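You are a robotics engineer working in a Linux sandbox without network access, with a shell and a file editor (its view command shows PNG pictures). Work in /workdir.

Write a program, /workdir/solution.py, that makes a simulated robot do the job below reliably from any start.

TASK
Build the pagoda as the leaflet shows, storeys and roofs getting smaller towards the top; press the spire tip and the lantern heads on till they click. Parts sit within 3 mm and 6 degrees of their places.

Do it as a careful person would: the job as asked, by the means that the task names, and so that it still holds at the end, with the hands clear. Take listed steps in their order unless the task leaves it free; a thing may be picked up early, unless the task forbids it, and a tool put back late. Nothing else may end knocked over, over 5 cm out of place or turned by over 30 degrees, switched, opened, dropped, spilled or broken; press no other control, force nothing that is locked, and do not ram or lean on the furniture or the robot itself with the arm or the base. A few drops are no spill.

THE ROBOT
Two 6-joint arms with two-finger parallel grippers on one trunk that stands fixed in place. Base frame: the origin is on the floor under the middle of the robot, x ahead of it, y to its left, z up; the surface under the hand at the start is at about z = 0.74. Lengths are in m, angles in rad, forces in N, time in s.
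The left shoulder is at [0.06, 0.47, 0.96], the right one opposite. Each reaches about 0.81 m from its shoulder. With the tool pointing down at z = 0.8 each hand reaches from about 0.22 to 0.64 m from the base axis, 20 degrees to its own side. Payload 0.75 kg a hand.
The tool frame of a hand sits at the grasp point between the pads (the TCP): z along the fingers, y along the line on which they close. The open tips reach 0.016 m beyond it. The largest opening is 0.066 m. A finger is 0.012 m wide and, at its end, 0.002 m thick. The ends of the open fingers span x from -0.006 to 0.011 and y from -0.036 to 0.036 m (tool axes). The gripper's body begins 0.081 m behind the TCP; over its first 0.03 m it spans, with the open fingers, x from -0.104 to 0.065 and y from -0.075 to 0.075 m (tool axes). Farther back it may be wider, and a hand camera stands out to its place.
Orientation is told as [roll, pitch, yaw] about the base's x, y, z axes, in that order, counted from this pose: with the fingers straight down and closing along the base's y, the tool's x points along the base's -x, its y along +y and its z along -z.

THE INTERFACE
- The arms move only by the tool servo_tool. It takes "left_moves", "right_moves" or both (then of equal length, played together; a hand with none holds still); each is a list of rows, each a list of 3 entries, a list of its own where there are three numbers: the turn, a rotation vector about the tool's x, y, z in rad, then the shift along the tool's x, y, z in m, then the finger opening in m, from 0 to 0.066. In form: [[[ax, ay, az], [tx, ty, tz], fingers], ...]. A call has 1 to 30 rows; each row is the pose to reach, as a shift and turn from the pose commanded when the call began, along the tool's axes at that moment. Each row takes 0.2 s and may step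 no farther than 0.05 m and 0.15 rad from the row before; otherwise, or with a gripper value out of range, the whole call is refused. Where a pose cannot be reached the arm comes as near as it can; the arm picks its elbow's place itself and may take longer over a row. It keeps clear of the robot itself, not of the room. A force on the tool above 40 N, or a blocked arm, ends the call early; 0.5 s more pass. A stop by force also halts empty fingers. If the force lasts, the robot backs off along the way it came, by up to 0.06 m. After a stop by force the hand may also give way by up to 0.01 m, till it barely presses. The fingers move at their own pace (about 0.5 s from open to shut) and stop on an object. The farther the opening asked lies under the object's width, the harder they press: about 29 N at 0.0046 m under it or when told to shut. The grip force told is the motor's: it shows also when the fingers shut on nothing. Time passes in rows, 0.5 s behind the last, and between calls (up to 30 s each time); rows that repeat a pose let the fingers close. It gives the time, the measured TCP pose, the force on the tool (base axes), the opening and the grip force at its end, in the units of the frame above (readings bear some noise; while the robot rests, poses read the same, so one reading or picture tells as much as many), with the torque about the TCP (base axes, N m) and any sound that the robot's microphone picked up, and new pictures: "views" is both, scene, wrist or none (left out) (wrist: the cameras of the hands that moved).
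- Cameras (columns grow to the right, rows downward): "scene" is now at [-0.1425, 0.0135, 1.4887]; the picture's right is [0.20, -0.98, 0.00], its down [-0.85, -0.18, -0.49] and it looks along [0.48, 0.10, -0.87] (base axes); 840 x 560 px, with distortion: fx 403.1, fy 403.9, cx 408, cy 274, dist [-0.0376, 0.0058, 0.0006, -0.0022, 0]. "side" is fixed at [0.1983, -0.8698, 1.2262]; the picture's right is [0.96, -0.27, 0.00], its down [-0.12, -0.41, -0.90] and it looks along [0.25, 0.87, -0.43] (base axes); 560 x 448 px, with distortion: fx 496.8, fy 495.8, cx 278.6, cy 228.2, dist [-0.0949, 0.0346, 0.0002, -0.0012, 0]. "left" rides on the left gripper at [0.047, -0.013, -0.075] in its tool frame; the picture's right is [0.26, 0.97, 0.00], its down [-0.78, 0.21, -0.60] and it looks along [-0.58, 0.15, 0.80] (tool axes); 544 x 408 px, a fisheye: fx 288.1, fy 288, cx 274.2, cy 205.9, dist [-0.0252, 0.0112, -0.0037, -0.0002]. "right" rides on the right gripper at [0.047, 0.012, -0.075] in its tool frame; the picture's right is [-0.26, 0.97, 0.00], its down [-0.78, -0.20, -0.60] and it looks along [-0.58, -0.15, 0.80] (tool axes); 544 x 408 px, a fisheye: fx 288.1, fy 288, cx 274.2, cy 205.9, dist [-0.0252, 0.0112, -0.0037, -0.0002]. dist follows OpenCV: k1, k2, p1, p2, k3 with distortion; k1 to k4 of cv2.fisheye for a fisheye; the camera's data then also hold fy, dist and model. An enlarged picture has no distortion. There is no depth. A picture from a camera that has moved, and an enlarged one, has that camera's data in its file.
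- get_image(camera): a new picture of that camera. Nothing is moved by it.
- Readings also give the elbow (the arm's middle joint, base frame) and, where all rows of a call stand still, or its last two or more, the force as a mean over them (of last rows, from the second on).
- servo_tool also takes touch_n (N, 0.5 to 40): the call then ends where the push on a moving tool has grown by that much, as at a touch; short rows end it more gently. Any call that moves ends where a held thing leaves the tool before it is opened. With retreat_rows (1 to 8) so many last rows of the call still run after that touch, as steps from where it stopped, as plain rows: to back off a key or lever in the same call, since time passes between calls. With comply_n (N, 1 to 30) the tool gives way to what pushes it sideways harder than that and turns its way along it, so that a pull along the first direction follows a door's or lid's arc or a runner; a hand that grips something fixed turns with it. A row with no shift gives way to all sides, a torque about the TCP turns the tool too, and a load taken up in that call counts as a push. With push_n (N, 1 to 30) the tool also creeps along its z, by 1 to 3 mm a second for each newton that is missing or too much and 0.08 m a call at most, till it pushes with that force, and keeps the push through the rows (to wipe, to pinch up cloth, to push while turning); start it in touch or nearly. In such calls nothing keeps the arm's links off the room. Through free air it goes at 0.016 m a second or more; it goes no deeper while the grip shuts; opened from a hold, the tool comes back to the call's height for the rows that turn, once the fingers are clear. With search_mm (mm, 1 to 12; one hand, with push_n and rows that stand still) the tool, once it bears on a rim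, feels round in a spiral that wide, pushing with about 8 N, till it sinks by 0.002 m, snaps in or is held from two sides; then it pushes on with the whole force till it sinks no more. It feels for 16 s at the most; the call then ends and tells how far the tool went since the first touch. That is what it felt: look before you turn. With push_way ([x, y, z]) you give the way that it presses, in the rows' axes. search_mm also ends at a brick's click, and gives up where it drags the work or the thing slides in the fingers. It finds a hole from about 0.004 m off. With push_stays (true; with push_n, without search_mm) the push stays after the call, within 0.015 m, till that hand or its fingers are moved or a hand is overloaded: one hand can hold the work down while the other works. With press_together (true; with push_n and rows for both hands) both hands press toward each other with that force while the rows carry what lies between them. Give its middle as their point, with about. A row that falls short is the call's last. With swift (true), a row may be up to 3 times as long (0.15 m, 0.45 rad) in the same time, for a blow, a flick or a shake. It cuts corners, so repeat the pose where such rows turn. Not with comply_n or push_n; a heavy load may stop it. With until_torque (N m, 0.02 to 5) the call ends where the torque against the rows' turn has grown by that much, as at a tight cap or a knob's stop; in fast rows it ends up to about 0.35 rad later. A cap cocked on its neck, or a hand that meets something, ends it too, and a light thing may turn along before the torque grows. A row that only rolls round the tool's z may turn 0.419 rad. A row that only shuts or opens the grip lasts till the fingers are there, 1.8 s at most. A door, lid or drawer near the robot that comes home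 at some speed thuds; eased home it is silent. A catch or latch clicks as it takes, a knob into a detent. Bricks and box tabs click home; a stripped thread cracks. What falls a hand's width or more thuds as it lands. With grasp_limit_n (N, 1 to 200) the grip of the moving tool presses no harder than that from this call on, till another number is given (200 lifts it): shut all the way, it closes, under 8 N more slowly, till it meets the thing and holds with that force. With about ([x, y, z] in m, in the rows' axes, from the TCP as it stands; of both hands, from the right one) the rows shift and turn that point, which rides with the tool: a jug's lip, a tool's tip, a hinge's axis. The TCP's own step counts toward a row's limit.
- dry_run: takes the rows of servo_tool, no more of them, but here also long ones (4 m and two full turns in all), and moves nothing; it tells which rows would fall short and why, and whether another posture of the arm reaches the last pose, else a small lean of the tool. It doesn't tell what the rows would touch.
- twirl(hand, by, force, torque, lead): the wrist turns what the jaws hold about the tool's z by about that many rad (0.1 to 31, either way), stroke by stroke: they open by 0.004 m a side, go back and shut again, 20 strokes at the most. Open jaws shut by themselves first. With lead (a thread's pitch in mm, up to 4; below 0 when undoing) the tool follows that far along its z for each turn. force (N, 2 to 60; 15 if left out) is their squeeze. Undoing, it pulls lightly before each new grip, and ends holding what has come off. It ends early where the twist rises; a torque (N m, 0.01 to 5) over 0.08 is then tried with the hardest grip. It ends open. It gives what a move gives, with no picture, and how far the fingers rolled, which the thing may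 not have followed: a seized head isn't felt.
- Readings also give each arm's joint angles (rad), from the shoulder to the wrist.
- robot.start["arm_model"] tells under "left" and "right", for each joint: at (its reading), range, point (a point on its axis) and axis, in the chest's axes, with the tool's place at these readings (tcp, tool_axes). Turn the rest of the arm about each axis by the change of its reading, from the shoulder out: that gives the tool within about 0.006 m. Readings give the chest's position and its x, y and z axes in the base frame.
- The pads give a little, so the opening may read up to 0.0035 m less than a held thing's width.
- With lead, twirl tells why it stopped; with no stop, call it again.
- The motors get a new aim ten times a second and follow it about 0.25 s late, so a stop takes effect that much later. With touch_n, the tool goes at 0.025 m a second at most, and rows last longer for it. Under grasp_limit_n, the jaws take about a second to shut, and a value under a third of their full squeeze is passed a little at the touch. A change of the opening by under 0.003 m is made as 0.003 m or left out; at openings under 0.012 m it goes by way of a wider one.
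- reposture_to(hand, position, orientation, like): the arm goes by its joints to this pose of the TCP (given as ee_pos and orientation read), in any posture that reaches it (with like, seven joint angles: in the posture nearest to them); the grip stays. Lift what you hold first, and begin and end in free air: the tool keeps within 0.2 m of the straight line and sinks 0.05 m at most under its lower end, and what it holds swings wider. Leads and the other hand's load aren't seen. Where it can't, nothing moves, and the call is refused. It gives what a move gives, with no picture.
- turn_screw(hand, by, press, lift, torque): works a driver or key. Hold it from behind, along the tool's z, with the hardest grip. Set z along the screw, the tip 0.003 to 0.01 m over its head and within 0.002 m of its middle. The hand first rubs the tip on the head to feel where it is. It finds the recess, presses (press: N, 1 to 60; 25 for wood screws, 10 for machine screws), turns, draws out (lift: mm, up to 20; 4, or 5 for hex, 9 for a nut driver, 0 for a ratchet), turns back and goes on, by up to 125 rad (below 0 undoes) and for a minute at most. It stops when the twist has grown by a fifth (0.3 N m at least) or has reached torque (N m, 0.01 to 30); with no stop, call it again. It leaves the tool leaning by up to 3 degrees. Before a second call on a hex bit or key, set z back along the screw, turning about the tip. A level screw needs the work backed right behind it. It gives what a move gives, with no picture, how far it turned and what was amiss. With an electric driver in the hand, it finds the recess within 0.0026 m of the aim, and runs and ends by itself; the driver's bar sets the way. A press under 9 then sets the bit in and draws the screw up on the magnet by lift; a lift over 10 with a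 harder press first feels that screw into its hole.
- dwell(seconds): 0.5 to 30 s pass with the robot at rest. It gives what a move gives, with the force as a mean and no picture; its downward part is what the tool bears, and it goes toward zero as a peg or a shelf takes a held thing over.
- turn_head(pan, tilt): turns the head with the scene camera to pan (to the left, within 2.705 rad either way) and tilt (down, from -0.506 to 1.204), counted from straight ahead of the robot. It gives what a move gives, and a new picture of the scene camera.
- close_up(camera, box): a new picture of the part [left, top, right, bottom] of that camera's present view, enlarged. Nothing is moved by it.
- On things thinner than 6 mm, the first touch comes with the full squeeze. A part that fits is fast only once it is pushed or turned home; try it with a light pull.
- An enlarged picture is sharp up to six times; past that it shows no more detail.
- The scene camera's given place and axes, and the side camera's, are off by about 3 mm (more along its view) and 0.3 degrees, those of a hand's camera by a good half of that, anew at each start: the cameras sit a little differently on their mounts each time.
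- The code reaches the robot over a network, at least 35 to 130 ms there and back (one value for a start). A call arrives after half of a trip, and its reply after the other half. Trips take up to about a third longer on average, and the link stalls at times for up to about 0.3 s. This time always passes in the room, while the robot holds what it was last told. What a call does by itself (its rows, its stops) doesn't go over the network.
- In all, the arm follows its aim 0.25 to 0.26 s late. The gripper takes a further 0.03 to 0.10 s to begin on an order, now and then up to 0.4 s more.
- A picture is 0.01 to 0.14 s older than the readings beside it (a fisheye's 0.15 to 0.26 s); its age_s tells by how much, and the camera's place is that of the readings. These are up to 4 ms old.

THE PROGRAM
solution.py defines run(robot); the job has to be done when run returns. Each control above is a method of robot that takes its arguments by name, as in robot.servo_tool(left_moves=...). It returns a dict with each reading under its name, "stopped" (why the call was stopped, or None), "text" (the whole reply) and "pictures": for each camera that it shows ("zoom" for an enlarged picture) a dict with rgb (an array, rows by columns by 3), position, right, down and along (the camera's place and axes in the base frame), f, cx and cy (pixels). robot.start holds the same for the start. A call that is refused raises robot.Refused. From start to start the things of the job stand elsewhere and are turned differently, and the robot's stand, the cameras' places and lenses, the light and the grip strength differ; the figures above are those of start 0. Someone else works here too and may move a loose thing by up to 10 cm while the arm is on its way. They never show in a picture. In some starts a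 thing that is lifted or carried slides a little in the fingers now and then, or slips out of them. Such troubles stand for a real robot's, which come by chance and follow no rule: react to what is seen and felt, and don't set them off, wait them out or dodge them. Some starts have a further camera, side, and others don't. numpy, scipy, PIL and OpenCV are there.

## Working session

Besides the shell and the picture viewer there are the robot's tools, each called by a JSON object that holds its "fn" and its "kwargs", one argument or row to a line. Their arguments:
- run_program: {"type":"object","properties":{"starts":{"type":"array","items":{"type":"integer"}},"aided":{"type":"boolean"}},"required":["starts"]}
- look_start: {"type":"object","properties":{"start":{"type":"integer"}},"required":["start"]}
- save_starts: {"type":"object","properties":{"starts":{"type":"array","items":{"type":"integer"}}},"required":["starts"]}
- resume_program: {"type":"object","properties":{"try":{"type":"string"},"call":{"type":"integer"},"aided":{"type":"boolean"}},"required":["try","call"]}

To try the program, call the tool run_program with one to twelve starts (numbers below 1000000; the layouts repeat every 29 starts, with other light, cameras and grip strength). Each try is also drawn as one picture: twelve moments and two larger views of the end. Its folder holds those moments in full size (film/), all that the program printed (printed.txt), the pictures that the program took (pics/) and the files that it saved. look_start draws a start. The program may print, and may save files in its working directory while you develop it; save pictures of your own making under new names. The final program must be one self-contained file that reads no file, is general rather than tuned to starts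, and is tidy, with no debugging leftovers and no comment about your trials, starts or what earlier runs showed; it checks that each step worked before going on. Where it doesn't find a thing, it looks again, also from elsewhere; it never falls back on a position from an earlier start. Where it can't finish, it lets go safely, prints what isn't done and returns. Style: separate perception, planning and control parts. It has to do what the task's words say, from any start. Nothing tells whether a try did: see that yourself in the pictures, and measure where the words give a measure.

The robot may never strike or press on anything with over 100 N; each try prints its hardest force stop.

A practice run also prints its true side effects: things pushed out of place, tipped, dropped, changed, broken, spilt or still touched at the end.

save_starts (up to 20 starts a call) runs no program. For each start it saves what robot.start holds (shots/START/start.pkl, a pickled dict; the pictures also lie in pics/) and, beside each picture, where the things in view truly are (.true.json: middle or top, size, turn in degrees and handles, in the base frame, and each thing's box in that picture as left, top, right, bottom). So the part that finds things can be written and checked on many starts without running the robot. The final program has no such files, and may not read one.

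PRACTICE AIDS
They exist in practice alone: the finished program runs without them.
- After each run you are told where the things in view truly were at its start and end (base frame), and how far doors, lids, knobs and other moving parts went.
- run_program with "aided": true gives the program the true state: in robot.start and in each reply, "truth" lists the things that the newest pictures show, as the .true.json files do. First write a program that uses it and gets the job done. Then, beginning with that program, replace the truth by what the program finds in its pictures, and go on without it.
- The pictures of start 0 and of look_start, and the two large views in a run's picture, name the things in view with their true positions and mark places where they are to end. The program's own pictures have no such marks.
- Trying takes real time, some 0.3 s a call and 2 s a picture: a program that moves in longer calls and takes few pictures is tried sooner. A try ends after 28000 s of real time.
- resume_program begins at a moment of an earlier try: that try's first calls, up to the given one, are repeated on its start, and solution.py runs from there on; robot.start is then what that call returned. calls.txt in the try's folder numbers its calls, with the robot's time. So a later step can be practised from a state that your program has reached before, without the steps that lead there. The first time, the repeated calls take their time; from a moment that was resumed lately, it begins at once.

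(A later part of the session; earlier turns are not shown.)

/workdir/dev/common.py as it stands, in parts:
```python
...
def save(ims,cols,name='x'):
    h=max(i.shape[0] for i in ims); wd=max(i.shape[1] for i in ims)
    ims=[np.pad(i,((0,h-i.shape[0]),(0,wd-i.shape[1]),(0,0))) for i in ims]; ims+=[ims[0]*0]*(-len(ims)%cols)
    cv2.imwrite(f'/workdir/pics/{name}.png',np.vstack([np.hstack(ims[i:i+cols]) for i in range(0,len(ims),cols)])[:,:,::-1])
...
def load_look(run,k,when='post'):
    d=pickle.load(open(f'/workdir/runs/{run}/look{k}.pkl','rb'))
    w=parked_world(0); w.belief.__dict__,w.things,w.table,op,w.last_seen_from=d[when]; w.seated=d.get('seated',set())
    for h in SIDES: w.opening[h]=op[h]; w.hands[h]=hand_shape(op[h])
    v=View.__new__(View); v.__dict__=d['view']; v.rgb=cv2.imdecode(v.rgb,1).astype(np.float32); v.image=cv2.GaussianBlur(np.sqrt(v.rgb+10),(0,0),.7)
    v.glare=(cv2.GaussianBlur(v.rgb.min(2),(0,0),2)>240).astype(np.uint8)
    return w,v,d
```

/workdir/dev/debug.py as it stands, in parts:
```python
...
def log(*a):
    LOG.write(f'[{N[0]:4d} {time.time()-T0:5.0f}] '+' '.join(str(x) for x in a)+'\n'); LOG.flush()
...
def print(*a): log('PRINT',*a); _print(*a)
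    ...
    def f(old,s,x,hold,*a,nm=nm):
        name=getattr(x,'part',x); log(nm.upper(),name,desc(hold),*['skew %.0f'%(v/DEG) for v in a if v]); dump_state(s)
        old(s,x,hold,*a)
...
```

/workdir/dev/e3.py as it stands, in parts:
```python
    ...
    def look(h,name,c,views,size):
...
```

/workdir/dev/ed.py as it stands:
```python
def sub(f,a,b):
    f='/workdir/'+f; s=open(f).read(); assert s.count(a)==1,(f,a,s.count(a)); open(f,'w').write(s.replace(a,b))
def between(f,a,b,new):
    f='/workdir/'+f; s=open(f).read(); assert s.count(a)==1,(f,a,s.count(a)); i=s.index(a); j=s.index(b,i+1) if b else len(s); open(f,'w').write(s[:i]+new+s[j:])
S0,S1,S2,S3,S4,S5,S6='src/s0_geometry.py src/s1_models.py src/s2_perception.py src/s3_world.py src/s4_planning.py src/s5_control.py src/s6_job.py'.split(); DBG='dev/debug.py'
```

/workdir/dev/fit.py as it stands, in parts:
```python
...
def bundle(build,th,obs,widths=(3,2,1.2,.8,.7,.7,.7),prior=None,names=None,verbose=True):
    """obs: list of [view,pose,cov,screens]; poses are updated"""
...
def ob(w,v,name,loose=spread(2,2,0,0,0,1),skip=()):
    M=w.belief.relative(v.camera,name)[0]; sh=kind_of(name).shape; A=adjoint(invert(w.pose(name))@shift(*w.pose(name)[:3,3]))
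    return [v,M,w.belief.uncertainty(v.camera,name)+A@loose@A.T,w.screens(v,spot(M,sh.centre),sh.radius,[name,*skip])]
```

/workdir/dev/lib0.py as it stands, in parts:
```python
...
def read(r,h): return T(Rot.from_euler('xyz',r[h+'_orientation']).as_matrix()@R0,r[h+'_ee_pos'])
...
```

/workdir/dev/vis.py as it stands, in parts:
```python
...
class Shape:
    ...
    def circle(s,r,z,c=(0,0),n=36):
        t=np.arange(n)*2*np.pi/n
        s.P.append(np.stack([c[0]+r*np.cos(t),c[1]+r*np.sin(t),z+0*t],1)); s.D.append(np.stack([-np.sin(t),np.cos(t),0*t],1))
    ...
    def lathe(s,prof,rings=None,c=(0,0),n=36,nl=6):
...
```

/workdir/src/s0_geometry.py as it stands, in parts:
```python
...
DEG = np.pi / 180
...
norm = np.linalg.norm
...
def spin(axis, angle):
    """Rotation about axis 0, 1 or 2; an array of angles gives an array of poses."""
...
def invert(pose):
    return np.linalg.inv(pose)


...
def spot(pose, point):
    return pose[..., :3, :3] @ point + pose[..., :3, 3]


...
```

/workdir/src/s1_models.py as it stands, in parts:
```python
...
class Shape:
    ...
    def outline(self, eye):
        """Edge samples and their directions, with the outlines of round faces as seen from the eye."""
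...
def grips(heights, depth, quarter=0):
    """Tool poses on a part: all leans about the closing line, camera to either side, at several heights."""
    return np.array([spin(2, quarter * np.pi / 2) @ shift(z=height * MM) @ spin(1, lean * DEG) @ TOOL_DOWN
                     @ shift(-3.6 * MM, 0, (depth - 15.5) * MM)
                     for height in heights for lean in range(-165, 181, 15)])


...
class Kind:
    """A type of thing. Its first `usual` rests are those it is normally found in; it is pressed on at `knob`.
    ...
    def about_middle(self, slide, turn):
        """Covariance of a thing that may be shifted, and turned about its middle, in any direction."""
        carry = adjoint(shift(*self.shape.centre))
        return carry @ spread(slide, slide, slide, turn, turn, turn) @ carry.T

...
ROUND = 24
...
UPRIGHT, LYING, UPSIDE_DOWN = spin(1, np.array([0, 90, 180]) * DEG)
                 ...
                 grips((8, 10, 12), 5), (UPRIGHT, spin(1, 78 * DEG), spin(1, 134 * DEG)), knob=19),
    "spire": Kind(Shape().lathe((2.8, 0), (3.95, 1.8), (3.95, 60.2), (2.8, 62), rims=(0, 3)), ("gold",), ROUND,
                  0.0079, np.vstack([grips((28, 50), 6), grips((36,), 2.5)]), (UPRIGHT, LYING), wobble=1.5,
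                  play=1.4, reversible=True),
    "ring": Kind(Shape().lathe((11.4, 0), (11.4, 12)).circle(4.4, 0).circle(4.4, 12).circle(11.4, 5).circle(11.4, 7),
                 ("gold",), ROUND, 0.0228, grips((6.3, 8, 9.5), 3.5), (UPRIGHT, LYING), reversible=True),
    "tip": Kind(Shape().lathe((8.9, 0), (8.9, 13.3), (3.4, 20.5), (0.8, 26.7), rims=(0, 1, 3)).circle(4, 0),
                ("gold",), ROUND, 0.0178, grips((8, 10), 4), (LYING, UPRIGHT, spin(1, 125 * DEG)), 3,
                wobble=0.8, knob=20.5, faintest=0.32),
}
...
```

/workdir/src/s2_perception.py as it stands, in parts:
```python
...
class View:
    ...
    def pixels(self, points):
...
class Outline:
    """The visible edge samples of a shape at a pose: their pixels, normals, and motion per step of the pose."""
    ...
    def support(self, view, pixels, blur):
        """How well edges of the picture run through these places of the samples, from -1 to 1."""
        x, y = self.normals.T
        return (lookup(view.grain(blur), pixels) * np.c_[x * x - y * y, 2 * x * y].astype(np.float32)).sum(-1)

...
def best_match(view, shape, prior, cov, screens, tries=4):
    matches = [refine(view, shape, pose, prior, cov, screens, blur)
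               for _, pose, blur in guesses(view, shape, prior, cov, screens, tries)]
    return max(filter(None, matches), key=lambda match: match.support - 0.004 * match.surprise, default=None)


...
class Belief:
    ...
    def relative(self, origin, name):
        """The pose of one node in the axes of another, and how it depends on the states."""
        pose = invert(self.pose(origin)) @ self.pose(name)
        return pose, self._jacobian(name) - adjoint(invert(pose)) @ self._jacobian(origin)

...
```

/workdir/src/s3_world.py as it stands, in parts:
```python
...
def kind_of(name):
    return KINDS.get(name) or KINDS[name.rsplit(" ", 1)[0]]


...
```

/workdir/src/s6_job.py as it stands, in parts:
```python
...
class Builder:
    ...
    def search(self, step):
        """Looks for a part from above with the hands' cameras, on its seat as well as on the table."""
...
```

```bash
cd /workdir; cat dev/tipfit.py; cat dev/fit.py; cat dev/common.py; cat dev/lk.py; ls runs | tail -30; df -h /workdir | tail -1
```

```text
from fit import *
L={'030_start11':(161,163),'030_start13':(188,190),'030_start6':(178,180,190),'030_start7':(169,171),'031_start0':(213,215),'031_start1':(175,177),'031_start15':(170,),'031_start3':(189,191,193,195),'031_start4':(200,202,204,206),'031_start8':(212,214),'032_start4':(2,4),'033_start4':(2,4),'034_start46':(158,160),'034_start47':(214,216,218,220),'034_start48':(180,182)}
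obs=[];tags=[];W=[]
for run,ks in L.items():
    for k in ks:
        w,v,d=load_look(run,k); o=ob(w,v,'tip'); ray=np.r_[spot(o[1],KINDS['tip'].shape.centre)@o[1][:3,:3]*.03,0,0,0]
        o[2]=KINDS['tip'].about_middle(1,4)+np.outer(ray,ray); obs.append(o); tags.append((run,k)); W.append(w)
def build(t): return Shape().lathe((t[0],0),(t[1],t[2]),(t[3],t[4]),(t[5],t[6]))
th=[9,9,13.3,3.4,20.3,1.05,26]
for _ in range(3):
    for o in obs:
        m=best_match(o[0],build(th),o[1],o[2],o[3],8); o[1]=m.pose
    th=bundle(build,th,obs,prior=[1,.01,2,1,2,.5,2],names='r0 r1 z1 r2 z2 r3 z3'.split())
ims=[]
for o,t,w in zip(obs,tags,W):
    v=o[0]; O=Outline(v,build(th),o[1],o[3]); held=w.held(v.camera)=='tip'
    ref=(v.camera+' hand') if held else 'ring 3'
    R=invert(w.pose(ref))@w.pose(v.camera)@o[1]
    if not held:
        m=w.match(v,'ring 3')[0]; R=invert(m.pose)@o[1]; c=invert(m.pose)[:3,3]; R=spin(2,-np.arctan2(c[1],c[0]))@R
    print(t,'held' if held else '    ','%.2f'%O.support(v,O.pixels[None],1).mean(),(R[:3,3]*1e3).round(1),np.degrees(np.arcsin(R[:3,2])).round(1),'w%.1f'%(w.opening[v.camera]*1e3) if held else '')
    im=v.rgb.astype(np.uint8).copy()
    for p in O.pixels: cv2.circle(im,tuple(int(x*16) for x in p),20,(0,255,255),-1,cv2.LINE_AA,4)
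    ims.append(im)
pickle.dump((tags,[o[1] for o in obs]),open('tipposes.pkl','wb'))
save([ims[tags.index(t)] for t in (('034_start48',180),('033_start4',4),('031_start1',175))],3)
from common import *
def bundle(build,th,obs,widths=(3,2,1.2,.8,.7,.7,.7),prior=None,names=None,verbose=True):
    """obs: list of [view,pose,cov,screens]; poses are updated"""
    th=np.array(th,float); th0=th.copy(); n=len(th); prior=np.full(n,3.) if prior is None else np.array(prior,float)
    pri=[o[1].copy() for o in obs]
    for wd in widths:
        sh=build(th); shs=[build(th+1e-4*np.eye(n)[k]) for k in range(n)]
        H=np.diag(1/prior**2); g=-(th-th0)/prior**2; back=[]; sup=[]; rms=[]
        for o,p0 in zip(obs,pri):
            v,pose,cov,scr=o; O=Outline(v,sh,pose,scr)
            if len(O)<10: back.append(None); continue
            eye=invert(pose)[:3,3]; P=sh.outline(eye)[0]
            idx=[int(np.flatnonzero((P==p).all(1))[0]) for p in O.points]
            D=np.zeros((len(O),n))
            for k in range(n):
                Q=shs[k].outline(eye)[0]
                if Q.shape==P.shape: D[:,k]=((v.pixels(apply(pose,Q[idx]))-O.pixels)*O.normals).sum(1)/1e-4
            w_=np.maximum(wd,.1*MM*O.scale*wd/.7)
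            off,st=O.nearby_edges(v,np.ceil(2.5*w_.max())); b=st**2/(st**2+.06)*np.exp(-(off/w_[:,None])**2/2)
            W=b/(b.sum(1,keepdims=True)+.15)/(w_[:,None])**2; r=(W*off).sum(1); W=W.sum(1)
            J=np.einsum('ni,nij->nj',O.normals,O.motion); K=np.linalg.inv(cov+1e-14*np.eye(6)); e=untwist(invert(p0)@pose)
            A=np.linalg.inv(J.T@(J*W[:,None])+K); B=J.T@(D*W[:,None]); a=J.T@r-K@e
            H+=D.T@(D*W[:,None])-B.T@A@B; g+=D.T@r-B.T@A@a; back.append((A,B,a)); sup.append(O.support(v,O.pixels[None],1).mean())
        d=np.linalg.solve(H,g)*1.3; th+=d
        for o,bk in zip(obs,back):
            if bk: o[1]=o[1]@twist(1.3*bk[0]@(bk[2]-bk[1]@d/1.3))
    if verbose: print('support',np.round(np.mean(sup),3),' '.join(f'{(names or range(n))[k]}={th[k]:.2f}±{np.linalg.inv(H)[k,k]**.5:.2f}' for k in range(n)))
    return th
def ob(w,v,name,loose=spread(2,2,0,0,0,1),skip=()):
    M=w.belief.relative(v.camera,name)[0]; sh=kind_of(name).shape; A=adjoint(invert(w.pose(name))@shift(*w.pose(name)[:3,3]))
    return [v,M,w.belief.uncertainty(v.camera,name)+A@loose@A.T,w.screens(v,spot(M,sh.centre),sh.radius,[name,*skip])]
import pickle,sys,time,glob,os
for f in sorted(glob.glob('/workdir/src/s[0-9]_*.py')): exec(compile(open(f).read(),f,'exec'))
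np.set_printoptions(precision=3,suppress=True,linewidth=180)
def readpose(r,h):
    M=shift(*r[h+'_ee_pos']); M[:3,:3]=Rotation.from_euler('xyz',r[h+'_orientation']).as_matrix(); return M@TOOL_DOWN
def parked_world(s):
    st=pickle.load(open(f'/workdir/shots/{s%29}/start.pkl','rb'))
    w=World({h:(readpose(st,h),given_pose(st['pictures'][h])) for h in SIDES}); w.scores={}
    for h,sg in (('left',1),('right',-1)):
        w.read_arm(h,inverse(h,shift(.1,.78*sg,1.1)@spin(2,1.45*sg)@TOOL_DOWN),.066)
    return w
def overlay(w,view,names=None,scale=1,label=True,gamma=1):
    im=cv2.resize((255*(view.rgb.clip(0,255)/255)**gamma).astype(np.uint8),None,fx=scale,fy=scale,interpolation=cv2.INTER_CUBIC)
    for n in (names or sorted(w.things)):
        sh=kind_of(n).shape; M=w.belief.relative(view.camera,n)[0]
        o=Outline(view,sh,M,w.screens(view,spot(M,sh.centre),sh.radius,[n]))
        for p in (o.pixels+.5)*scale-.5: cv2.circle(im,tuple(int(x*16) for x in p),14,(0,255,255),-1,cv2.LINE_AA,4)
        if label and len(o): cv2.putText(im,n,tuple(int(x*scale) for x in o.pixels.min(0)),0,.5,(255,255,255),1,cv2.LINE_AA)
    return im
def load_survey(s):
    d=pickle.load(open(f'../runs/010_start{s}/survey.pkl','rb')); w=parked_world(s)
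    w.belief.__dict__,w.things=pickle.load(open(f'w{s}.pkl','rb'))
    return d,w,View('scene',mosaic(d['tiles']))
def crop(w,v,name=None,point=None,half=50,scale=4,names=None,dots=True):
    p=v.pixels(spot(w.belief.relative(v.camera,name)[0],kind_of(name).shape.centre) if point is None else spot(invert(w.pose(v.camera)),np.array(point)))
    x,y=(p-half).astype(int); A=np.array([[scale,0,-scale*x+(scale-1)/2],[0,scale,-scale*y+(scale-1)/2]],float)
    im=cv2.warpAffine(v.rgb.clip(0,255).astype(np.uint8),A,(2*half*scale,)*2,flags=cv2.INTER_CUBIC)
    for n in (names or ([name] if name else sorted(w.things))) if dots else ():
        sh=kind_of(n).shape; M=w.belief.relative(v.camera,n)[0]
        o=Outline(v,sh,M,w.screens(v,spot(M,sh.centre),sh.radius,[n]))
        for q in o.pixels@A[:,:2]+A[:,2]: cv2.circle(im,tuple(int(x*16) for x in q),20,(0,255,255),-1,cv2.LINE_AA,4)
    return im
def save(ims,cols,name='x'):
    h=max(i.shape[0] for i in ims); wd=max(i.shape[1] for i in ims)
    ims=[np.pad(i,((0,h-i.shape[0]),(0,wd-i.shape[1]),(0,0))) for i in ims]; ims+=[ims[0]*0]*(-len(ims)%cols)
    cv2.imwrite(f'/workdir/pics/{name}.png',np.vstack([np.hstack(ims[i:i+cols]) for i in range(0,len(ims),cols)])[:,:,::-1])
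TN={'pagoda base':'base','stone stairs':'stairs','spire':'spire','spire ring':'ring'}
for i,o in enumerate('first second third fourth fifth'.split()): TN[o+' storey']=f'storey {i+1}'; TN[o+' roof']=f'roof {i+1}'
def errors(w,truth):
    out={}
    for t in truth:
        n=TN.get(t['name'])
        if n is None: continue
        c=[m for m in w.things if m==n or (n=='ring' and m.startswith('ring'))]
        if not c: continue
        e=[(spot(w.pose(m),kind_of(m).shape.centre)-t['centre'])*1e3 for m in c]; k=int(np.argmin(norm(e,axis=1))); M=w.pose(c[k]); f=kind_of(c[k]).folds
        out[c[k]]=np.r_[e[k],0 if f==ROUND else (np.degrees(np.arctan2(M[1,0],M[0,0]))-t['yaw']+180/f)%(360/f)-180/f]
    return out
def load_look(run,k,when='post'):
    d=pickle.load(open(f'/workdir/runs/{run}/look{k}.pkl','rb'))
    w=parked_world(0); w.belief.__dict__,w.things,w.table,op,w.last_seen_from=d[when]; w.seated=d.get('seated',set())
    for h in SIDES: w.opening[h]=op[h]; w.hands[h]=hand_shape(op[h])
    v=View.__new__(View); v.__dict__=d['view']; v.rgb=cv2.imdecode(v.rgb,1).astype(np.float32); v.image=cv2.GaussianBlur(np.sqrt(v.rgb+10),(0,0),.7)
    v.glare=(cv2.GaussianBlur(v.rgb.min(2),(0,0),2)>240).astype(np.uint8)
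    return w,v,d
# lk.py run cols look[:name[:half[:dots]]] ...
exec(open('/workdir/dev/common.py').read())
ims=[]
for a in sys.argv[3:]:
    p=a.split(':'); w,v,d=load_look(sys.argv[1],int(p[0]))
    if len(p)>1 and p[1]:
        half=int(p[2]) if len(p)>2 else 68; im=crop(w,v,p[1].replace('_',' '),half=half,scale=max(1,round(272/half)),names=sorted(w.things),dots=len(p)<4)
    else: im=overlay(w,v,label=False,names=['base'] if len(p)>3 else None) if len(p)<4 else v.rgb.astype(np.uint8)
    cv2.putText(im,p[0],(5,20),0,.7,(255,255,0),2); ims.append(im)
save(ims,int(sys.argv[2]))
030_start0
030_start10
030_start11
030_start13
030_start4
030_start6
030_start7
030_start9
031_start0
031_start1
031_start12
031_start13
031_start15
031_start3
031_start4
031_start8
032_start4
033_start4
034_start29
034_start31
034_start32
034_start34
034_start42
034_start43
034_start45
034_start46
034_start47
034_start48
034_start49
034_start57
/dev/vda        252G  8.3G   73G  11% /
```

```bash
cd /workdir; cat dev/debug.py; cat dev/lg.sh; cat mk.sh
```

```text
# ---------------- dev hooks ----------------
import pickle, time, os, traceback, copy
np.seterr(all='ignore'); np.set_printoptions(precision=2,suppress=True,linewidth=200)
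LOG=open('log.txt','w'); T0=time.time(); N=[0]; LOOK=[0]; TRUTH=[None]; CALLS=[]; MATCH={}; NOBS=[0]
def log(*a):
    LOG.write(f'[{N[0]:4d} {time.time()-T0:5.0f}] '+' '.join(str(x) for x in a)+'\n'); LOG.flush()
_print=print
def print(*a): log('PRINT',*a); _print(*a)
def wrap(cls,name):
    def deco(f):
        old=getattr(cls,name); setattr(cls,name,lambda self,*a,**k:f(old,self,*a,**k))
    return deco
TN={'pagoda base':'base','stone stairs':'stairs','spire':'spire','spire ring':'ring'}
for i,o in enumerate('first second third fourth fifth'.split()): TN[o+' storey']=f'storey {i+1}'; TN[o+' roof']=f'roof {i+1}'
@wrap(Rig,'call')
def _(old,s,control,**k):
    N[0]+=1; t=time.time(); r=old(s,control,**k)
    if r.get('truth'): TRUTH[0]=r['truth']
    if control in('servo_tool','reposture_to'):
        side=k.get('hand') or ('left' if 'left_moves' in k else 'right')
        CALLS.append(dict(n=N[0],side=side,rows=len(k.get(side+'_moves',[])),q=s.world.belief.readings[side].copy(),F=r[side+'_ft_force'],Fm=r.get(side+'_mean force'),w=r[side+'_grip_width'],t=r['time'],dt=time.time()-t))
        s.reply=r
    extra=[l for l in r['text'].split('\n') if not l.startswith(('time','left_','right_','chest','head pan','left joints','right joints','truth','stops so far')) and len(l)<400 and control in('servo_tool','reposture_to') and l.strip()]
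    if r['stopped'] or extra: log('REPLY',r['stopped'],extra)
    return r
@wrap(Arm,'send')
def _(old,s,*a,**k):
    try: old(s,*a,**k)
    finally: CALLS[-1].update(aim=s.aim.copy(),back=s.backwards.copy())
@wrap(Arm,'set_aim')
def _(old,s,*a,**k):
    try: old(s,*a,**k)
    finally: CALLS[-1].update(aim=s.aim.copy(),back=s.backwards.copy())
def overlay(w,view,scale):
    im=cv2.resize(view.rgb.clip(0,255).astype(np.uint8),None,fx=scale,fy=scale,interpolation=cv2.INTER_CUBIC)
    for n in sorted(w.things):
        for p in (w.outline(view,n).pixels+.5)*scale-.5: cv2.circle(im,tuple(int(x*16) for x in p),14,(0,255,255) if MATCH.get(n) else (255,0,255),-1,cv2.LINE_AA,4)
    return im
@wrap(World,'observe')
def _(old,s,view,name,*a,**k):
    NOBS[0]+=1
    before=s.belief.relative(view.camera,name)[0]; m=old(s,view,name,*a,**k); MATCH[name]=m
    if m: m.moved=norm(spot(m.pose,kind_of(name).shape.centre)-spot(before,kind_of(name).shape.centre))*1e3
    return m
def snapshot(w): return copy.deepcopy((w.belief.__dict__,w.things,w.table,w.opening,w.last_seen_from))
@wrap(World,'update')
def _(old,s,view,*a,**k):
    MATCH.clear(); NOBS[0]=0; LOOK[0]+=1; pre=snapshot(s); t=time.process_time(); r=old(s,view,*a,**k)
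    log(f'  look{LOOK[0]} {view.camera} f{view.focal[0]:.0f} {time.process_time()-t:.1f}s x{NOBS[0]//max(1,len(MATCH))}:',', '.join(f'{n} {m.support:.2f}/{m.count}/{m.moved:.1f}/s{m.surprise:.0f}' if m else n+' NO' for n,m in MATCH.items()),'MISSING' if r[1] else '',r[1] or '')
    v=copy.copy(view); v._grain={}; v.image=v.glare=None; v.rgb=cv2.imencode('.png',view.rgb.clip(0,255).round().astype(np.uint8))[1]
    pickle.dump(dict(view=v.__dict__,pre=pre,post=snapshot(s),truth=TRUTH[0],n=N[0],args=(a,k),seated=set(s.seated)),open(f'look{LOOK[0]}.pkl','wb'))
    return r
def truth_error(w,name):
    c=spot(w.pose(name),kind_of(name).shape.centre); ts=[t for t in TRUTH[0] or () if TN.get(t['name'])==(name if not name.startswith('ring') else 'ring')]
    if not ts: return None
    t=min(ts,key=lambda t:norm(c-t['centre'])); M=w.pose(name); f=kind_of(name).folds
    return short(np.r_[(c-t['centre'])*1e3,0 if f==ROUND else (np.degrees(np.arctan2(M[1,0],M[0,0]))-t['yaw']+180/f)%(360/f)-180/f]),t['tilt']
def desc(h):
    T=h.pose@h.grip; return f'{h.side} {(T[:3,3]*1e3).round()} lean{np.degrees(np.arccos(np.clip(-T[2,2],-1,1))):.0f} o{h.opening*1e3:.0f} q{inverse(h.side,T)}'
def dump_state(s):
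    pickle.dump((snapshot(s.world),{h:(a.aim,a.grip,a.lags,a.backwards) for h,a in s.arms.items()},{c:dict(v.__dict__,rgb=None,image=None,glare=None,_grain={}) for c,v in s.rig.views.items()},(s.failures,s.rig.clicked,s.waiting,s.world.seated,s.tried)),open(f'state{N[0]}.pkl','wb'))
@wrap(Builder,'press_home')
def _(old,s,step):
    log('PRESS',step.part); dump_state(s); old(s,step)
@wrap(Builder,'search')
def _(old,s,step):
    log('SEARCH',step.part); dump_state(s); old(s,step)
@wrap(Builder,'judge')
def _(old,s,step):
    log('  seat',step.part,short(untwist(invert(seat_pose(s.world,step))@s.world.pose(step.part))[:3]*1e3),'tilt %.1f'%np.degrees(np.arccos(min(1,s.world.pose(step.part)[2,2]))),'truth err',truth_error(s.world,step.part))
    old(s,step)
for nm in ('pick','put_down','mount'):
    def f(old,s,x,hold,*a,nm=nm):
        name=getattr(x,'part',x); log(nm.upper(),name,desc(hold),*['skew %.0f'%(v/DEG) for v in a if v]); dump_state(s)
        old(s,x,hold,*a)
    wrap(Builder,nm)(f)
U=np.array([1e3]*3+[1/DEG]*3)
def short(v,d=1): return '['+' '.join(f'{x:.{d}f}' for x in v)+']'
@wrap(Arm,'approach')
def _(old,s,goal,point,*a):
    tr=[]; st=s.step
    def step(*a): st(*a); tr.append(s.error(goal,point)*U)
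    s.step=step
    try: old(s,goal,point,*a)
    finally: del s.step; log('  approach up',*[short(t[:3]) for t in tr if abs(t[2])<4.5],'n',len(tr),'tilt',short(tr[-1][3:]) if tr else '')
@wrap(Arm,'lower')
def _(old,s,goal,point,*a,**k):
    tr=[]; st=s.set_aim
    def step(*a): st(*a); tr.append(short(s.error(goal,point)[:3]*1e3)+str(round(s.rig.reply[s.side+'_ft_force'][2])))
    s.set_aim=step
    try: h=old(s,goal,point,*a,**k)
    finally: del s.set_aim; log('  lower',*tr,'tilt',short((s.error(goal,point)*U)[3:]))
    return h
@wrap(World,'grasp')
def _(old,s,side,name,grip):
    g=s.pose(name)@grip; T=s.pose(side+' hand'); log('  grasp w%.1f'%((s.opening[side]-kind_of(name).width)*1e3),short(untwist(invert(g@shift(*PINCH))@T@shift(*PINCH))*U)); old(s,side,name,grip)
@wrap(Arm,'press')
def _(old,s,goal,point,*b):
    tr=[]; st=s.set_aim
    def send(*a,**k): st(*a,**k); tr.append(short(-s.error(goal,point)[:3]*1e3)+str(round(s.force))+'*'*(s.rig.task in s.rig.clicked)+('w%.0f'%(s.world.opening[s.side]*1e3) if not s.world.held(s.side) else ''))
    s.set_aim=send
    try: old(s,goal,point,*b)
    finally: del s.set_aim; log('  press y%.0f x%.0f'%tuple(np.degrees(np.arcsin(s.tool[2,:2]))),short(s.reading,2),*tr)
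@wrap(World,'reconsider')
def _(old,s,view,name,*a):
    before=s.pose(name); t=time.process_time(); r=old(s,view,name,*a)
    if r: log('  RECONSIDERED',name,view.camera,short(spot(s.pose(name),kind_of(name).shape.centre)*1e3,0),'tilt %.0f -> %.0f'%tuple(np.degrees(np.arccos(np.clip([before[2,2],s.pose(name)[2,2]],-1,1)))),'%.2f'%(MATCH[name].support if MATCH.get(name) else 0))
    return r
@wrap(World,'enter')
def _(old,s,view,name,*a):
    old(s,view,name,*a); m=MATCH.get(name)
    if N[0]>13 or not m or m.support<.65 or (s.pose(name)[2,2]<.99 and name!='tip'): log('  ENTER',name,view.camera,short(spot(s.pose(name),kind_of(name).shape.centre)*1e3,0),'tilt %.0f'%np.degrees(np.arccos(np.clip(s.pose(name)[2,2],-1,1))),'%.2f'%(m.support if m else 0))
@wrap(Builder,'survey')
def _(old,s,*a,**k):
    t=time.process_time(); old(s,*a,**k); log('SURVEY missing',[n for n in EVERYTHING if n not in s.world.things],f'{time.process_time()-t:.0f}s')
RECOVERS=[0]
@wrap(Builder,'recover')
def _(old,s,*a,**k):
    RECOVERS[0]+=1; log('RECOVER'); dump_state(s)
    if RECOVERS[0]>MAX_RECOVER: raise SystemError('too many recoveries')
    old(s,*a,**k)
def restore(b,path):
    snap,arms,views,*more=pickle.load(open(path,'rb')); w=b.world
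    if more: b.failures,b.rig.clicked,b.waiting,w.seated,b.tried=(*more[0],set())[:5]; b.failures=Counter(b.failures)
    w.belief.__dict__,w.things,w.table,op,w.last_seen_from=snap
    b.rig.take(b.rig.robot.start)
    for h,a in b.arms.items(): a.aim,a.grip,a.lags,a.backwards=arms[h]
    for c,d in views.items(): v=View.__new__(View); v.__dict__=d; v.glare=np.zeros((4,4),np.uint8); b.rig.views[c]=v
def run(robot):
    try:
        global RESUME
        if isinstance(RESUME,list):
            RESUME=min(RESUME,key=lambda p:sum(norm(pickle.load(open(p,'rb'))[0][0]['readings'][h]-inverse(h,read_pose(robot.start,h))) for h in SIDES)); log('RESUME',RESUME)
        if RESUME: robot.start['pictures']=pickle.load(open('/workdir/shots/0/start.pkl','rb'))['pictures']
        b=Builder(robot)
        if RESUME: restore(b,RESUME); b.begin=lambda:None; N[0]=int(RESUME.split('state')[-1][:-4])
        if SKIP: b.steps=[x for x in b.steps if not x.part.startswith(SKIP)]
        if STOP_AT: b.steps=b.steps[:[s.part for s in b.steps].index(STOP_AT)+1]
        globals().get('SETUP',lambda b:0)(b)
        b.build(); b.finish()
    except BaseException: print(traceback.format_exc()[-900:])
    pickle.dump(CALLS,open('calls.pkl','wb')); print(f'calls {N[0]} looks {LOOK[0]} real {time.time()-T0:.0f}s cpu {time.process_time():.0f}s')
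#!/bin/bash
# lg.sh run [width] [regex]
grep -v -e "look[0-9]* " -e "REPLY None ..stops so" /workdir/runs/$1/log.txt | grep -E "${3:-.}" | cut -c1-${2:-300}
#!/bin/bash
# mk.sh final | mk.sh [settings]
cd /workdir; cat src/s[0-9]_*.py > solution.py
if [ "$1" != final ]; then cat dev/debug.py >> solution.py; echo "RESUME=None; SKIP=None; STOP_AT=None; MAX_RECOVER=25" >> solution.py; echo "$1" >> solution.py; fi
python -c "import ast;ast.parse(open('/workdir/solution.py').read())"
```

```bash
cd /workdir; cp -r src /tmp/src_ctx12; cat > /tmp/e1.py <<'EOF'
exec(open('/workdir/dev/ed.py').read())
sub(S1,'''    "spire": Kind(Shape().lathe((2.8, 0), (3.95, 1.8), (3.95, 60.2), (2.8, 62), rims=(0, 3)), ("gold",), ROUND,
                  0.0079,''','''    "spire": Kind(Shape().lathe((2.8, 0), (4, 1.8), (4, 60.2), (2.8, 62), rims=(0, 3)), ("gold",), ROUND,
                  0.008,''')
sub(S1,'''lathe((11.4, 0), (11.4, 12)).circle(4.4, 0).circle(4.4, 12).circle(11.4, 5).circle(11.4, 7),
                 ("gold",), ROUND, 0.0228,''','''lathe((11.5, 0), (11.5, 12)).circle(4.4, 0).circle(4.4, 12).circle(11.5, 5).circle(11.5, 7),
                 ("gold",), ROUND, 0.023,''')
sub(S1,'''    "tip": Kind(Shape().lathe((8.9, 0), (8.9, 13.3), (3.4, 20.5), (0.8, 26.7), rims=(0, 1, 3)).circle(4, 0),
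                ("gold",), ROUND, 0.0178, grips((8, 10), 4), (LYING, UPRIGHT, spin(1, 125 * DEG)), 3,
                wobble=0.8, knob=20.5, faintest=0.32),''','''    "tip": Kind(Shape().lathe((9, 0), (9, 13), (4, 19), (1, 24)).circle(4, 0), ("gold",), ROUND, 0.018,
                grips((8, 10), 4), (LYING, UPRIGHT, spin(1, 126 * DEG)), 3, wobble=0.8, knob=19.5, faintest=0.36),''')
EOF
python /tmp/e1.py; cd dev; cat > rfit.py <<'EOF'
from fit import *
import re
def looks(run,name,minf=600):
    out=[]
    for l in open(f'/workdir/runs/{run}/log.txt'):
        m=re.search(r'look(\d+) (left|right) f(\d+) .*?'+name+r' (0\.\d+)/(\d+)/',l)
        if m and int(m[3])>minf and int(m[5])>35: out.append((int(m[1]),float(m[4])))
    return out
def collect(names,runs,n=40,minf=600,pred=lambda w,v,name:True):
    c=[(run,k,name) for run in runs for name in names for k,s in looks(run,name,minf)]
    rng=np.random.default_rng(0); c=[c[i] for i in rng.permutation(len(c))]; obs=[];tags=[]
    for run,k,name in c:
        if len(obs)>=n: break
        w,v,d=load_look(run,k)
        if name not in w.things or not pred(w,v,name): continue
        o=ob(w,v,name); K=kind_of(name); ray=np.r_[spot(o[1],K.shape.centre)@o[1][:3,:3]*.03,0,0,0]
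        o[2]=K.about_middle(1,4)+np.outer(ray,ray); obs.append(o); tags.append((run,k,name))
    return obs,tags
def show(obs,sh,idx,cols=3):
    ims=[]
    for i in idx:
        o=obs[i]; v=o[0]; O=Outline(v,sh,o[1],o[3]); im=v.rgb.astype(np.uint8).copy()
        for p in O.pixels: cv2.circle(im,tuple(int(x*16) for x in p),20,(0,255,255),-1,cv2.LINE_AA,4)
        ims.append(im)
    save(ims,cols)
RUNS=['031_start0','031_start1','031_start3','031_start4','031_start8','034_start46','034_start47','034_start48','030_start6','030_start7','030_start11']
def go(build,th,obs,prior,names,n=3):
    for _ in range(n):
        for o in obs:
            m=best_match(o[0],build(th),o[1],o[2],o[3],6)
            if m: o[1]=m.pose
        th=bundle(build,th,obs,prior=prior,names=names.split())
    return th
if __name__=='__main__':
    obs,tags=collect(['ring 1','ring 2','ring 3'],RUNS)
    def build(t): return Shape().lathe((t[0],0),(t[0],t[1])).circle(t[2],0).circle(t[2],t[1]).circle(t[3],t[4]).circle(t[3],t[5])
    th=go(build,[11.5,12,4.4,11.5,5,7],obs,[.01,1,1,1,1,1],'r h ri rb z0 z1'); show(obs,build(th),range(6))
EOF
python rfit.py
```

```text
support 0.792 r=11.50±0.01 h=12.39±0.05 ri=4.43±0.01 rb=11.60±0.01 z0=4.79±0.04 z1=7.52±0.04
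support 0.812 r=11.50±0.01 h=12.13±0.04 ri=4.43±0.01 rb=11.69±0.01 z0=4.64±0.04 z1=7.50±0.04
support 0.817 r=11.50±0.01 h=12.02±0.04 ri=4.43±0.01 rb=11.71±0.01 z0=4.56±0.04 z1=7.45±0.04
```

View /workdir/pics/x.png

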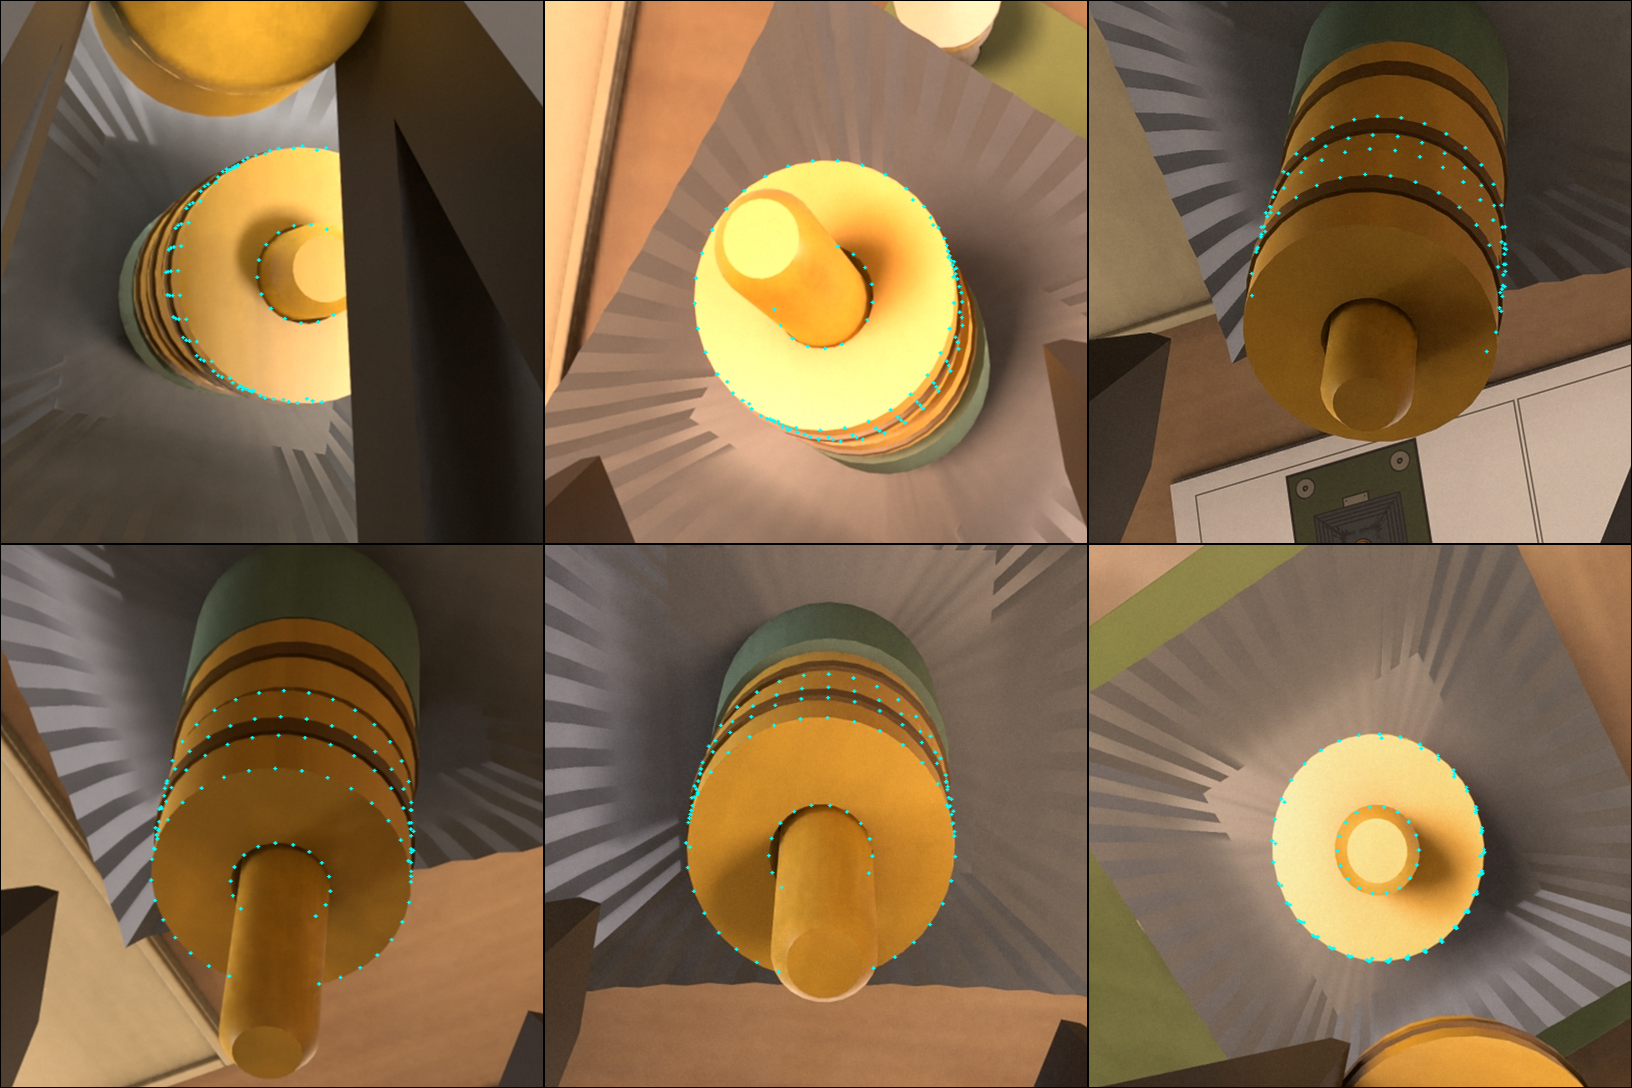

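```bash
cd /workdir; cat > /tmp/e1.py <<'EOF'
exec(open('/workdir/dev/ed.py').read())
sub(S1,'''    "ring": Kind(Shape().lathe((11.5, 0), (11.5, 12)).circle(4.4, 0).circle(4.4, 12).circle(11.5, 5).circle(11.5, 7),
                 ("gold",), ROUND, 0.023, grips((6.3, 8, 9.5), 3.5), (UPRIGHT, LYING), reversible=True),''','''    "ring": Kind(Shape().lathe((11.5, 0), (11.5, 12)).circle(4.45, 0).circle(4.45, 12).circle(11.7, 4.5)
                 .circle(11.7, 7.5), ("gold",), ROUND, 0.023, grips((6.3, 8, 9.5), 3.5), (UPRIGHT, LYING),
                 reversible=True),''')
EOF
python /tmp/e1.py; cd dev; cat > rfit2.py <<'EOF'
from rfit import *
obs,tags=collect(['head 1','head 2'],RUNS,50)
def build(t): return Shape().lathe((t[0],0),(t[0],t[1]),rims=(0,)).circle(t[2],t[3]).circle(t[2],t[4]).lathe((t[5],t[1]),(t[5],t[6]),(t[7],t[8]),(t[9],t[10]))
th=go(build,[10.5,10.7,10.77,4.9,9,12.7,11.9,2.9,19,2,23],obs,[.01,1,1,1,1,1,1,1,1,1,1],'r h rb z0 z1 rbrim zb rk zk rt zt',4)
sup=[Outline(o[0],build(th),o[1],o[3]) for o in obs]; sup=[round(float(O.support(o[0],O.pixels[None],1).mean()),2) for O,o in zip(sup,obs)]
print(sorted(sup))
el=[np.degrees(np.arcsin(invert(o[1])[2,3]/norm(o[1][:3,3]))) for o in obs]; print(np.sort(el).round())
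idx=list(np.argsort(el)[:3])+list(np.argsort(sup)[:3]); print([tags[i] for i in idx]); show(obs,build(th),idx)
EOF
python rfit2.py
```

```text
support 0.773 r=10.50±0.01 h=12.55±0.07 rb=10.68±0.03 z0=5.29±0.08 z1=9.45±0.08 rbrim=12.42±0.02 zb=12.55±0.07 rk=2.95±0.01 zk=19.48±0.08 rt=1.97±0.01 zt=23.63±0.09
support 0.778 r=10.51±0.01 h=12.58±0.02 rb=10.80±0.02 z0=5.79±0.07 z1=9.63±0.06 rbrim=12.26±0.02 zb=12.57±0.11 rk=2.90±0.01 zk=19.71±0.04 rt=1.93±0.01 zt=23.89±0.04
support 0.727 r=10.51±0.01 h=12.42±0.11 rb=11.68±0.02 z0=8.97±0.06 z1=11.02±0.05 rbrim=12.22±0.02 zb=12.42±0.02 rk=2.89±0.01 zk=19.56±0.03 rt=1.92±0.01 zt=23.73±0.04
support 0.818 r=10.51±0.01 h=12.30±0.07 rb=12.21±0.02 z0=12.29±0.07 z1=12.29±0.07 rbrim=12.21±0.02 zb=12.30±0.07 rk=2.90±0.01 zk=19.31±0.08 rt=1.93±0.01 zt=23.46±0.09
[0.53, 0.61, 0.62, 0.71, 0.71, 0.72, 0.73, 0.74, 0.74, 0.75, 0.75, 0.77, 0.78, 0.78, 0.78, 0.79, 0.79, 0.79, 0.79, 0.79, 0.8, 0.8, 0.8, 0.82, 0.82, 0.82, 0.83, 0.83, 0.83, 0.83, 0.84, 0.85, 0.86, 0.86, 0.86, 0.86, 0.87, 0.88, 0.9, 0.9, 0.9, 0.91, 0.92, 0.94, 0.95, 0.95, 0.95, 0.95, 0.96, 0.96]
[54. 55. 56. 57. 58. 59. 59. 61. 61. 62. 63. 66. 66. 66. 67. 68. 68. 68. 69. 70. 70. 71. 71. 71. 72. 72. 73. 73. 73. 73. 73. 73. 74. 74. 75. 78. 79. 79. 79. 80. 80. 81. 81. 82.
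 83. 83. 83. 84. 84. 84.]
[('031_start0', 139, 'head 2'), ('031_start4', 29, 'head 1'), ('031_start0', 59, 'head 2'), ('031_start4', 107, 'head 1'), ('030_start6', 170, 'head 2'), ('031_start4', 202, 'head 1')]
```

View /workdir/pics/x.png

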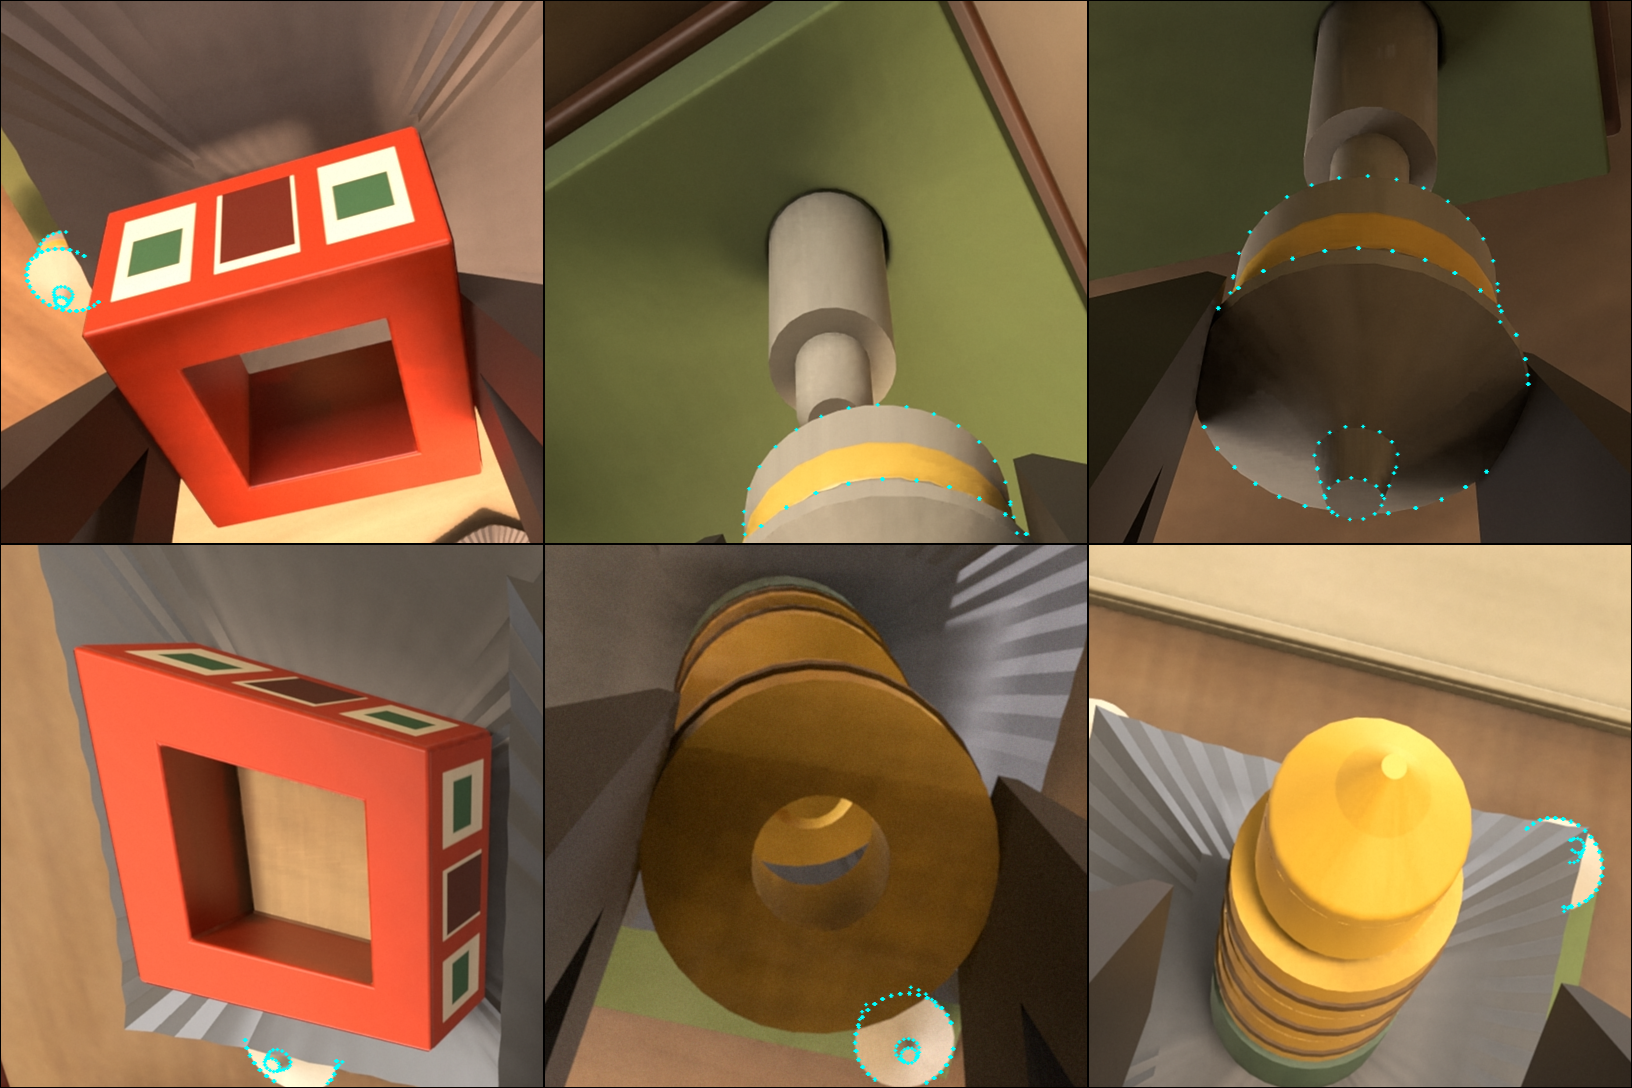

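```bash
cd /workdir/dev; cat > rfit2.py <<'EOF'
from rfit import *
def pred(w,v,name):
    M=w.belief.relative(v.camera,name)[0]; d=norm(M[:3,3]); return d<.125 and invert(M)[2,3]/d<np.sin(66*DEG) and len(w.outline(v,name))>70
ALL=[os.path.basename(os.path.dirname(p)) for p in glob.glob('/workdir/runs/03*/log.txt')+glob.glob('/workdir/runs/029*/log.txt')]
obs,tags=collect(['head 1','head 2'],ALL,40,pred=pred)
pickle.dump((tags,),open('headtags.pkl','wb'))
def build(t): return Shape().lathe((t[0],0),(t[0],t[1]),rims=(0,)).circle(t[2],t[3]).circle(t[2],t[4]).lathe((t[5],t[1]),(t[5],t[6]),(t[7],t[8]),(t[9],t[10]))
th=go(build,[10.5,10.7,10.77,4.9,9,12.7,11.9,2.9,19,2,23],obs,[.01,.3,.1,.3,.3,.3,.3,.3,.3,.3,.3],'r h rb z0 z1 rbrim zb rk zk rt zt',3)
sup=[Outline(o[0],build(th),o[1],o[3]) for o in obs]; sup=[round(float(O.support(o[0],O.pixels[None],1).mean()),2) for O,o in zip(sup,obs)]
print(sorted(sup))
el=[np.degrees(np.arcsin(invert(o[1])[2,3]/norm(o[1][:3,3]))) for o in obs]; print(np.sort(el).round())
idx=list(np.argsort(el)[:4])+list(np.argsort(sup)[:2]); print([tags[i] for i in idx]); show(obs,build(th),idx)
EOF
python rfit2.py
```

```text
support 0.771 r=10.50±0.01 h=12.35±0.04 rb=10.62±0.02 z0=5.19±0.05 z1=9.50±0.05 rbrim=12.29±0.02 zb=12.35±0.04 rk=2.90±0.01 zk=19.47±0.05 rt=1.92±0.01 zt=23.53±0.06
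support 0.772 r=10.50±0.01 h=12.44±0.04 rb=10.63±0.02 z0=5.28±0.05 z1=9.60±0.05 rbrim=12.30±0.02 zb=12.44±0.04 rk=2.90±0.01 zk=19.59±0.05 rt=1.92±0.01 zt=23.64±0.06
support 0.772 r=10.50±0.01 h=12.48±0.04 rb=10.64±0.02 z0=5.31±0.05 z1=9.64±0.05 rbrim=12.30±0.02 zb=12.47±0.04 rk=2.90±0.01 zk=19.63±0.05 rt=1.92±0.01 zt=23.69±0.06
[0.64, 0.65, 0.69, 0.71, 0.71, 0.72, 0.73, 0.74, 0.74, 0.75, 0.76, 0.76, 0.76, 0.78, 0.79, 0.8, 0.8, 0.81, 0.81, 0.81, 0.82, 0.82, 0.82, 0.82, 0.83, 0.83, 0.86, 0.87]
[40. 54. 55. 55. 55. 55. 56. 63. 63. 66. 66. 66. 66. 67. 67. 67. 67. 67. 67. 67. 67. 67. 67. 67. 67. 68. 68. 68.]
[('030_start0', 44, 'head 2'), ('030_start4', 54, 'head 2'), ('031_start4', 31, 'head 1'), ('030_start0', 42, 'head 2'), ('030_start0', 44, 'head 2'), ('029_start25', 32, 'head 1')]
```

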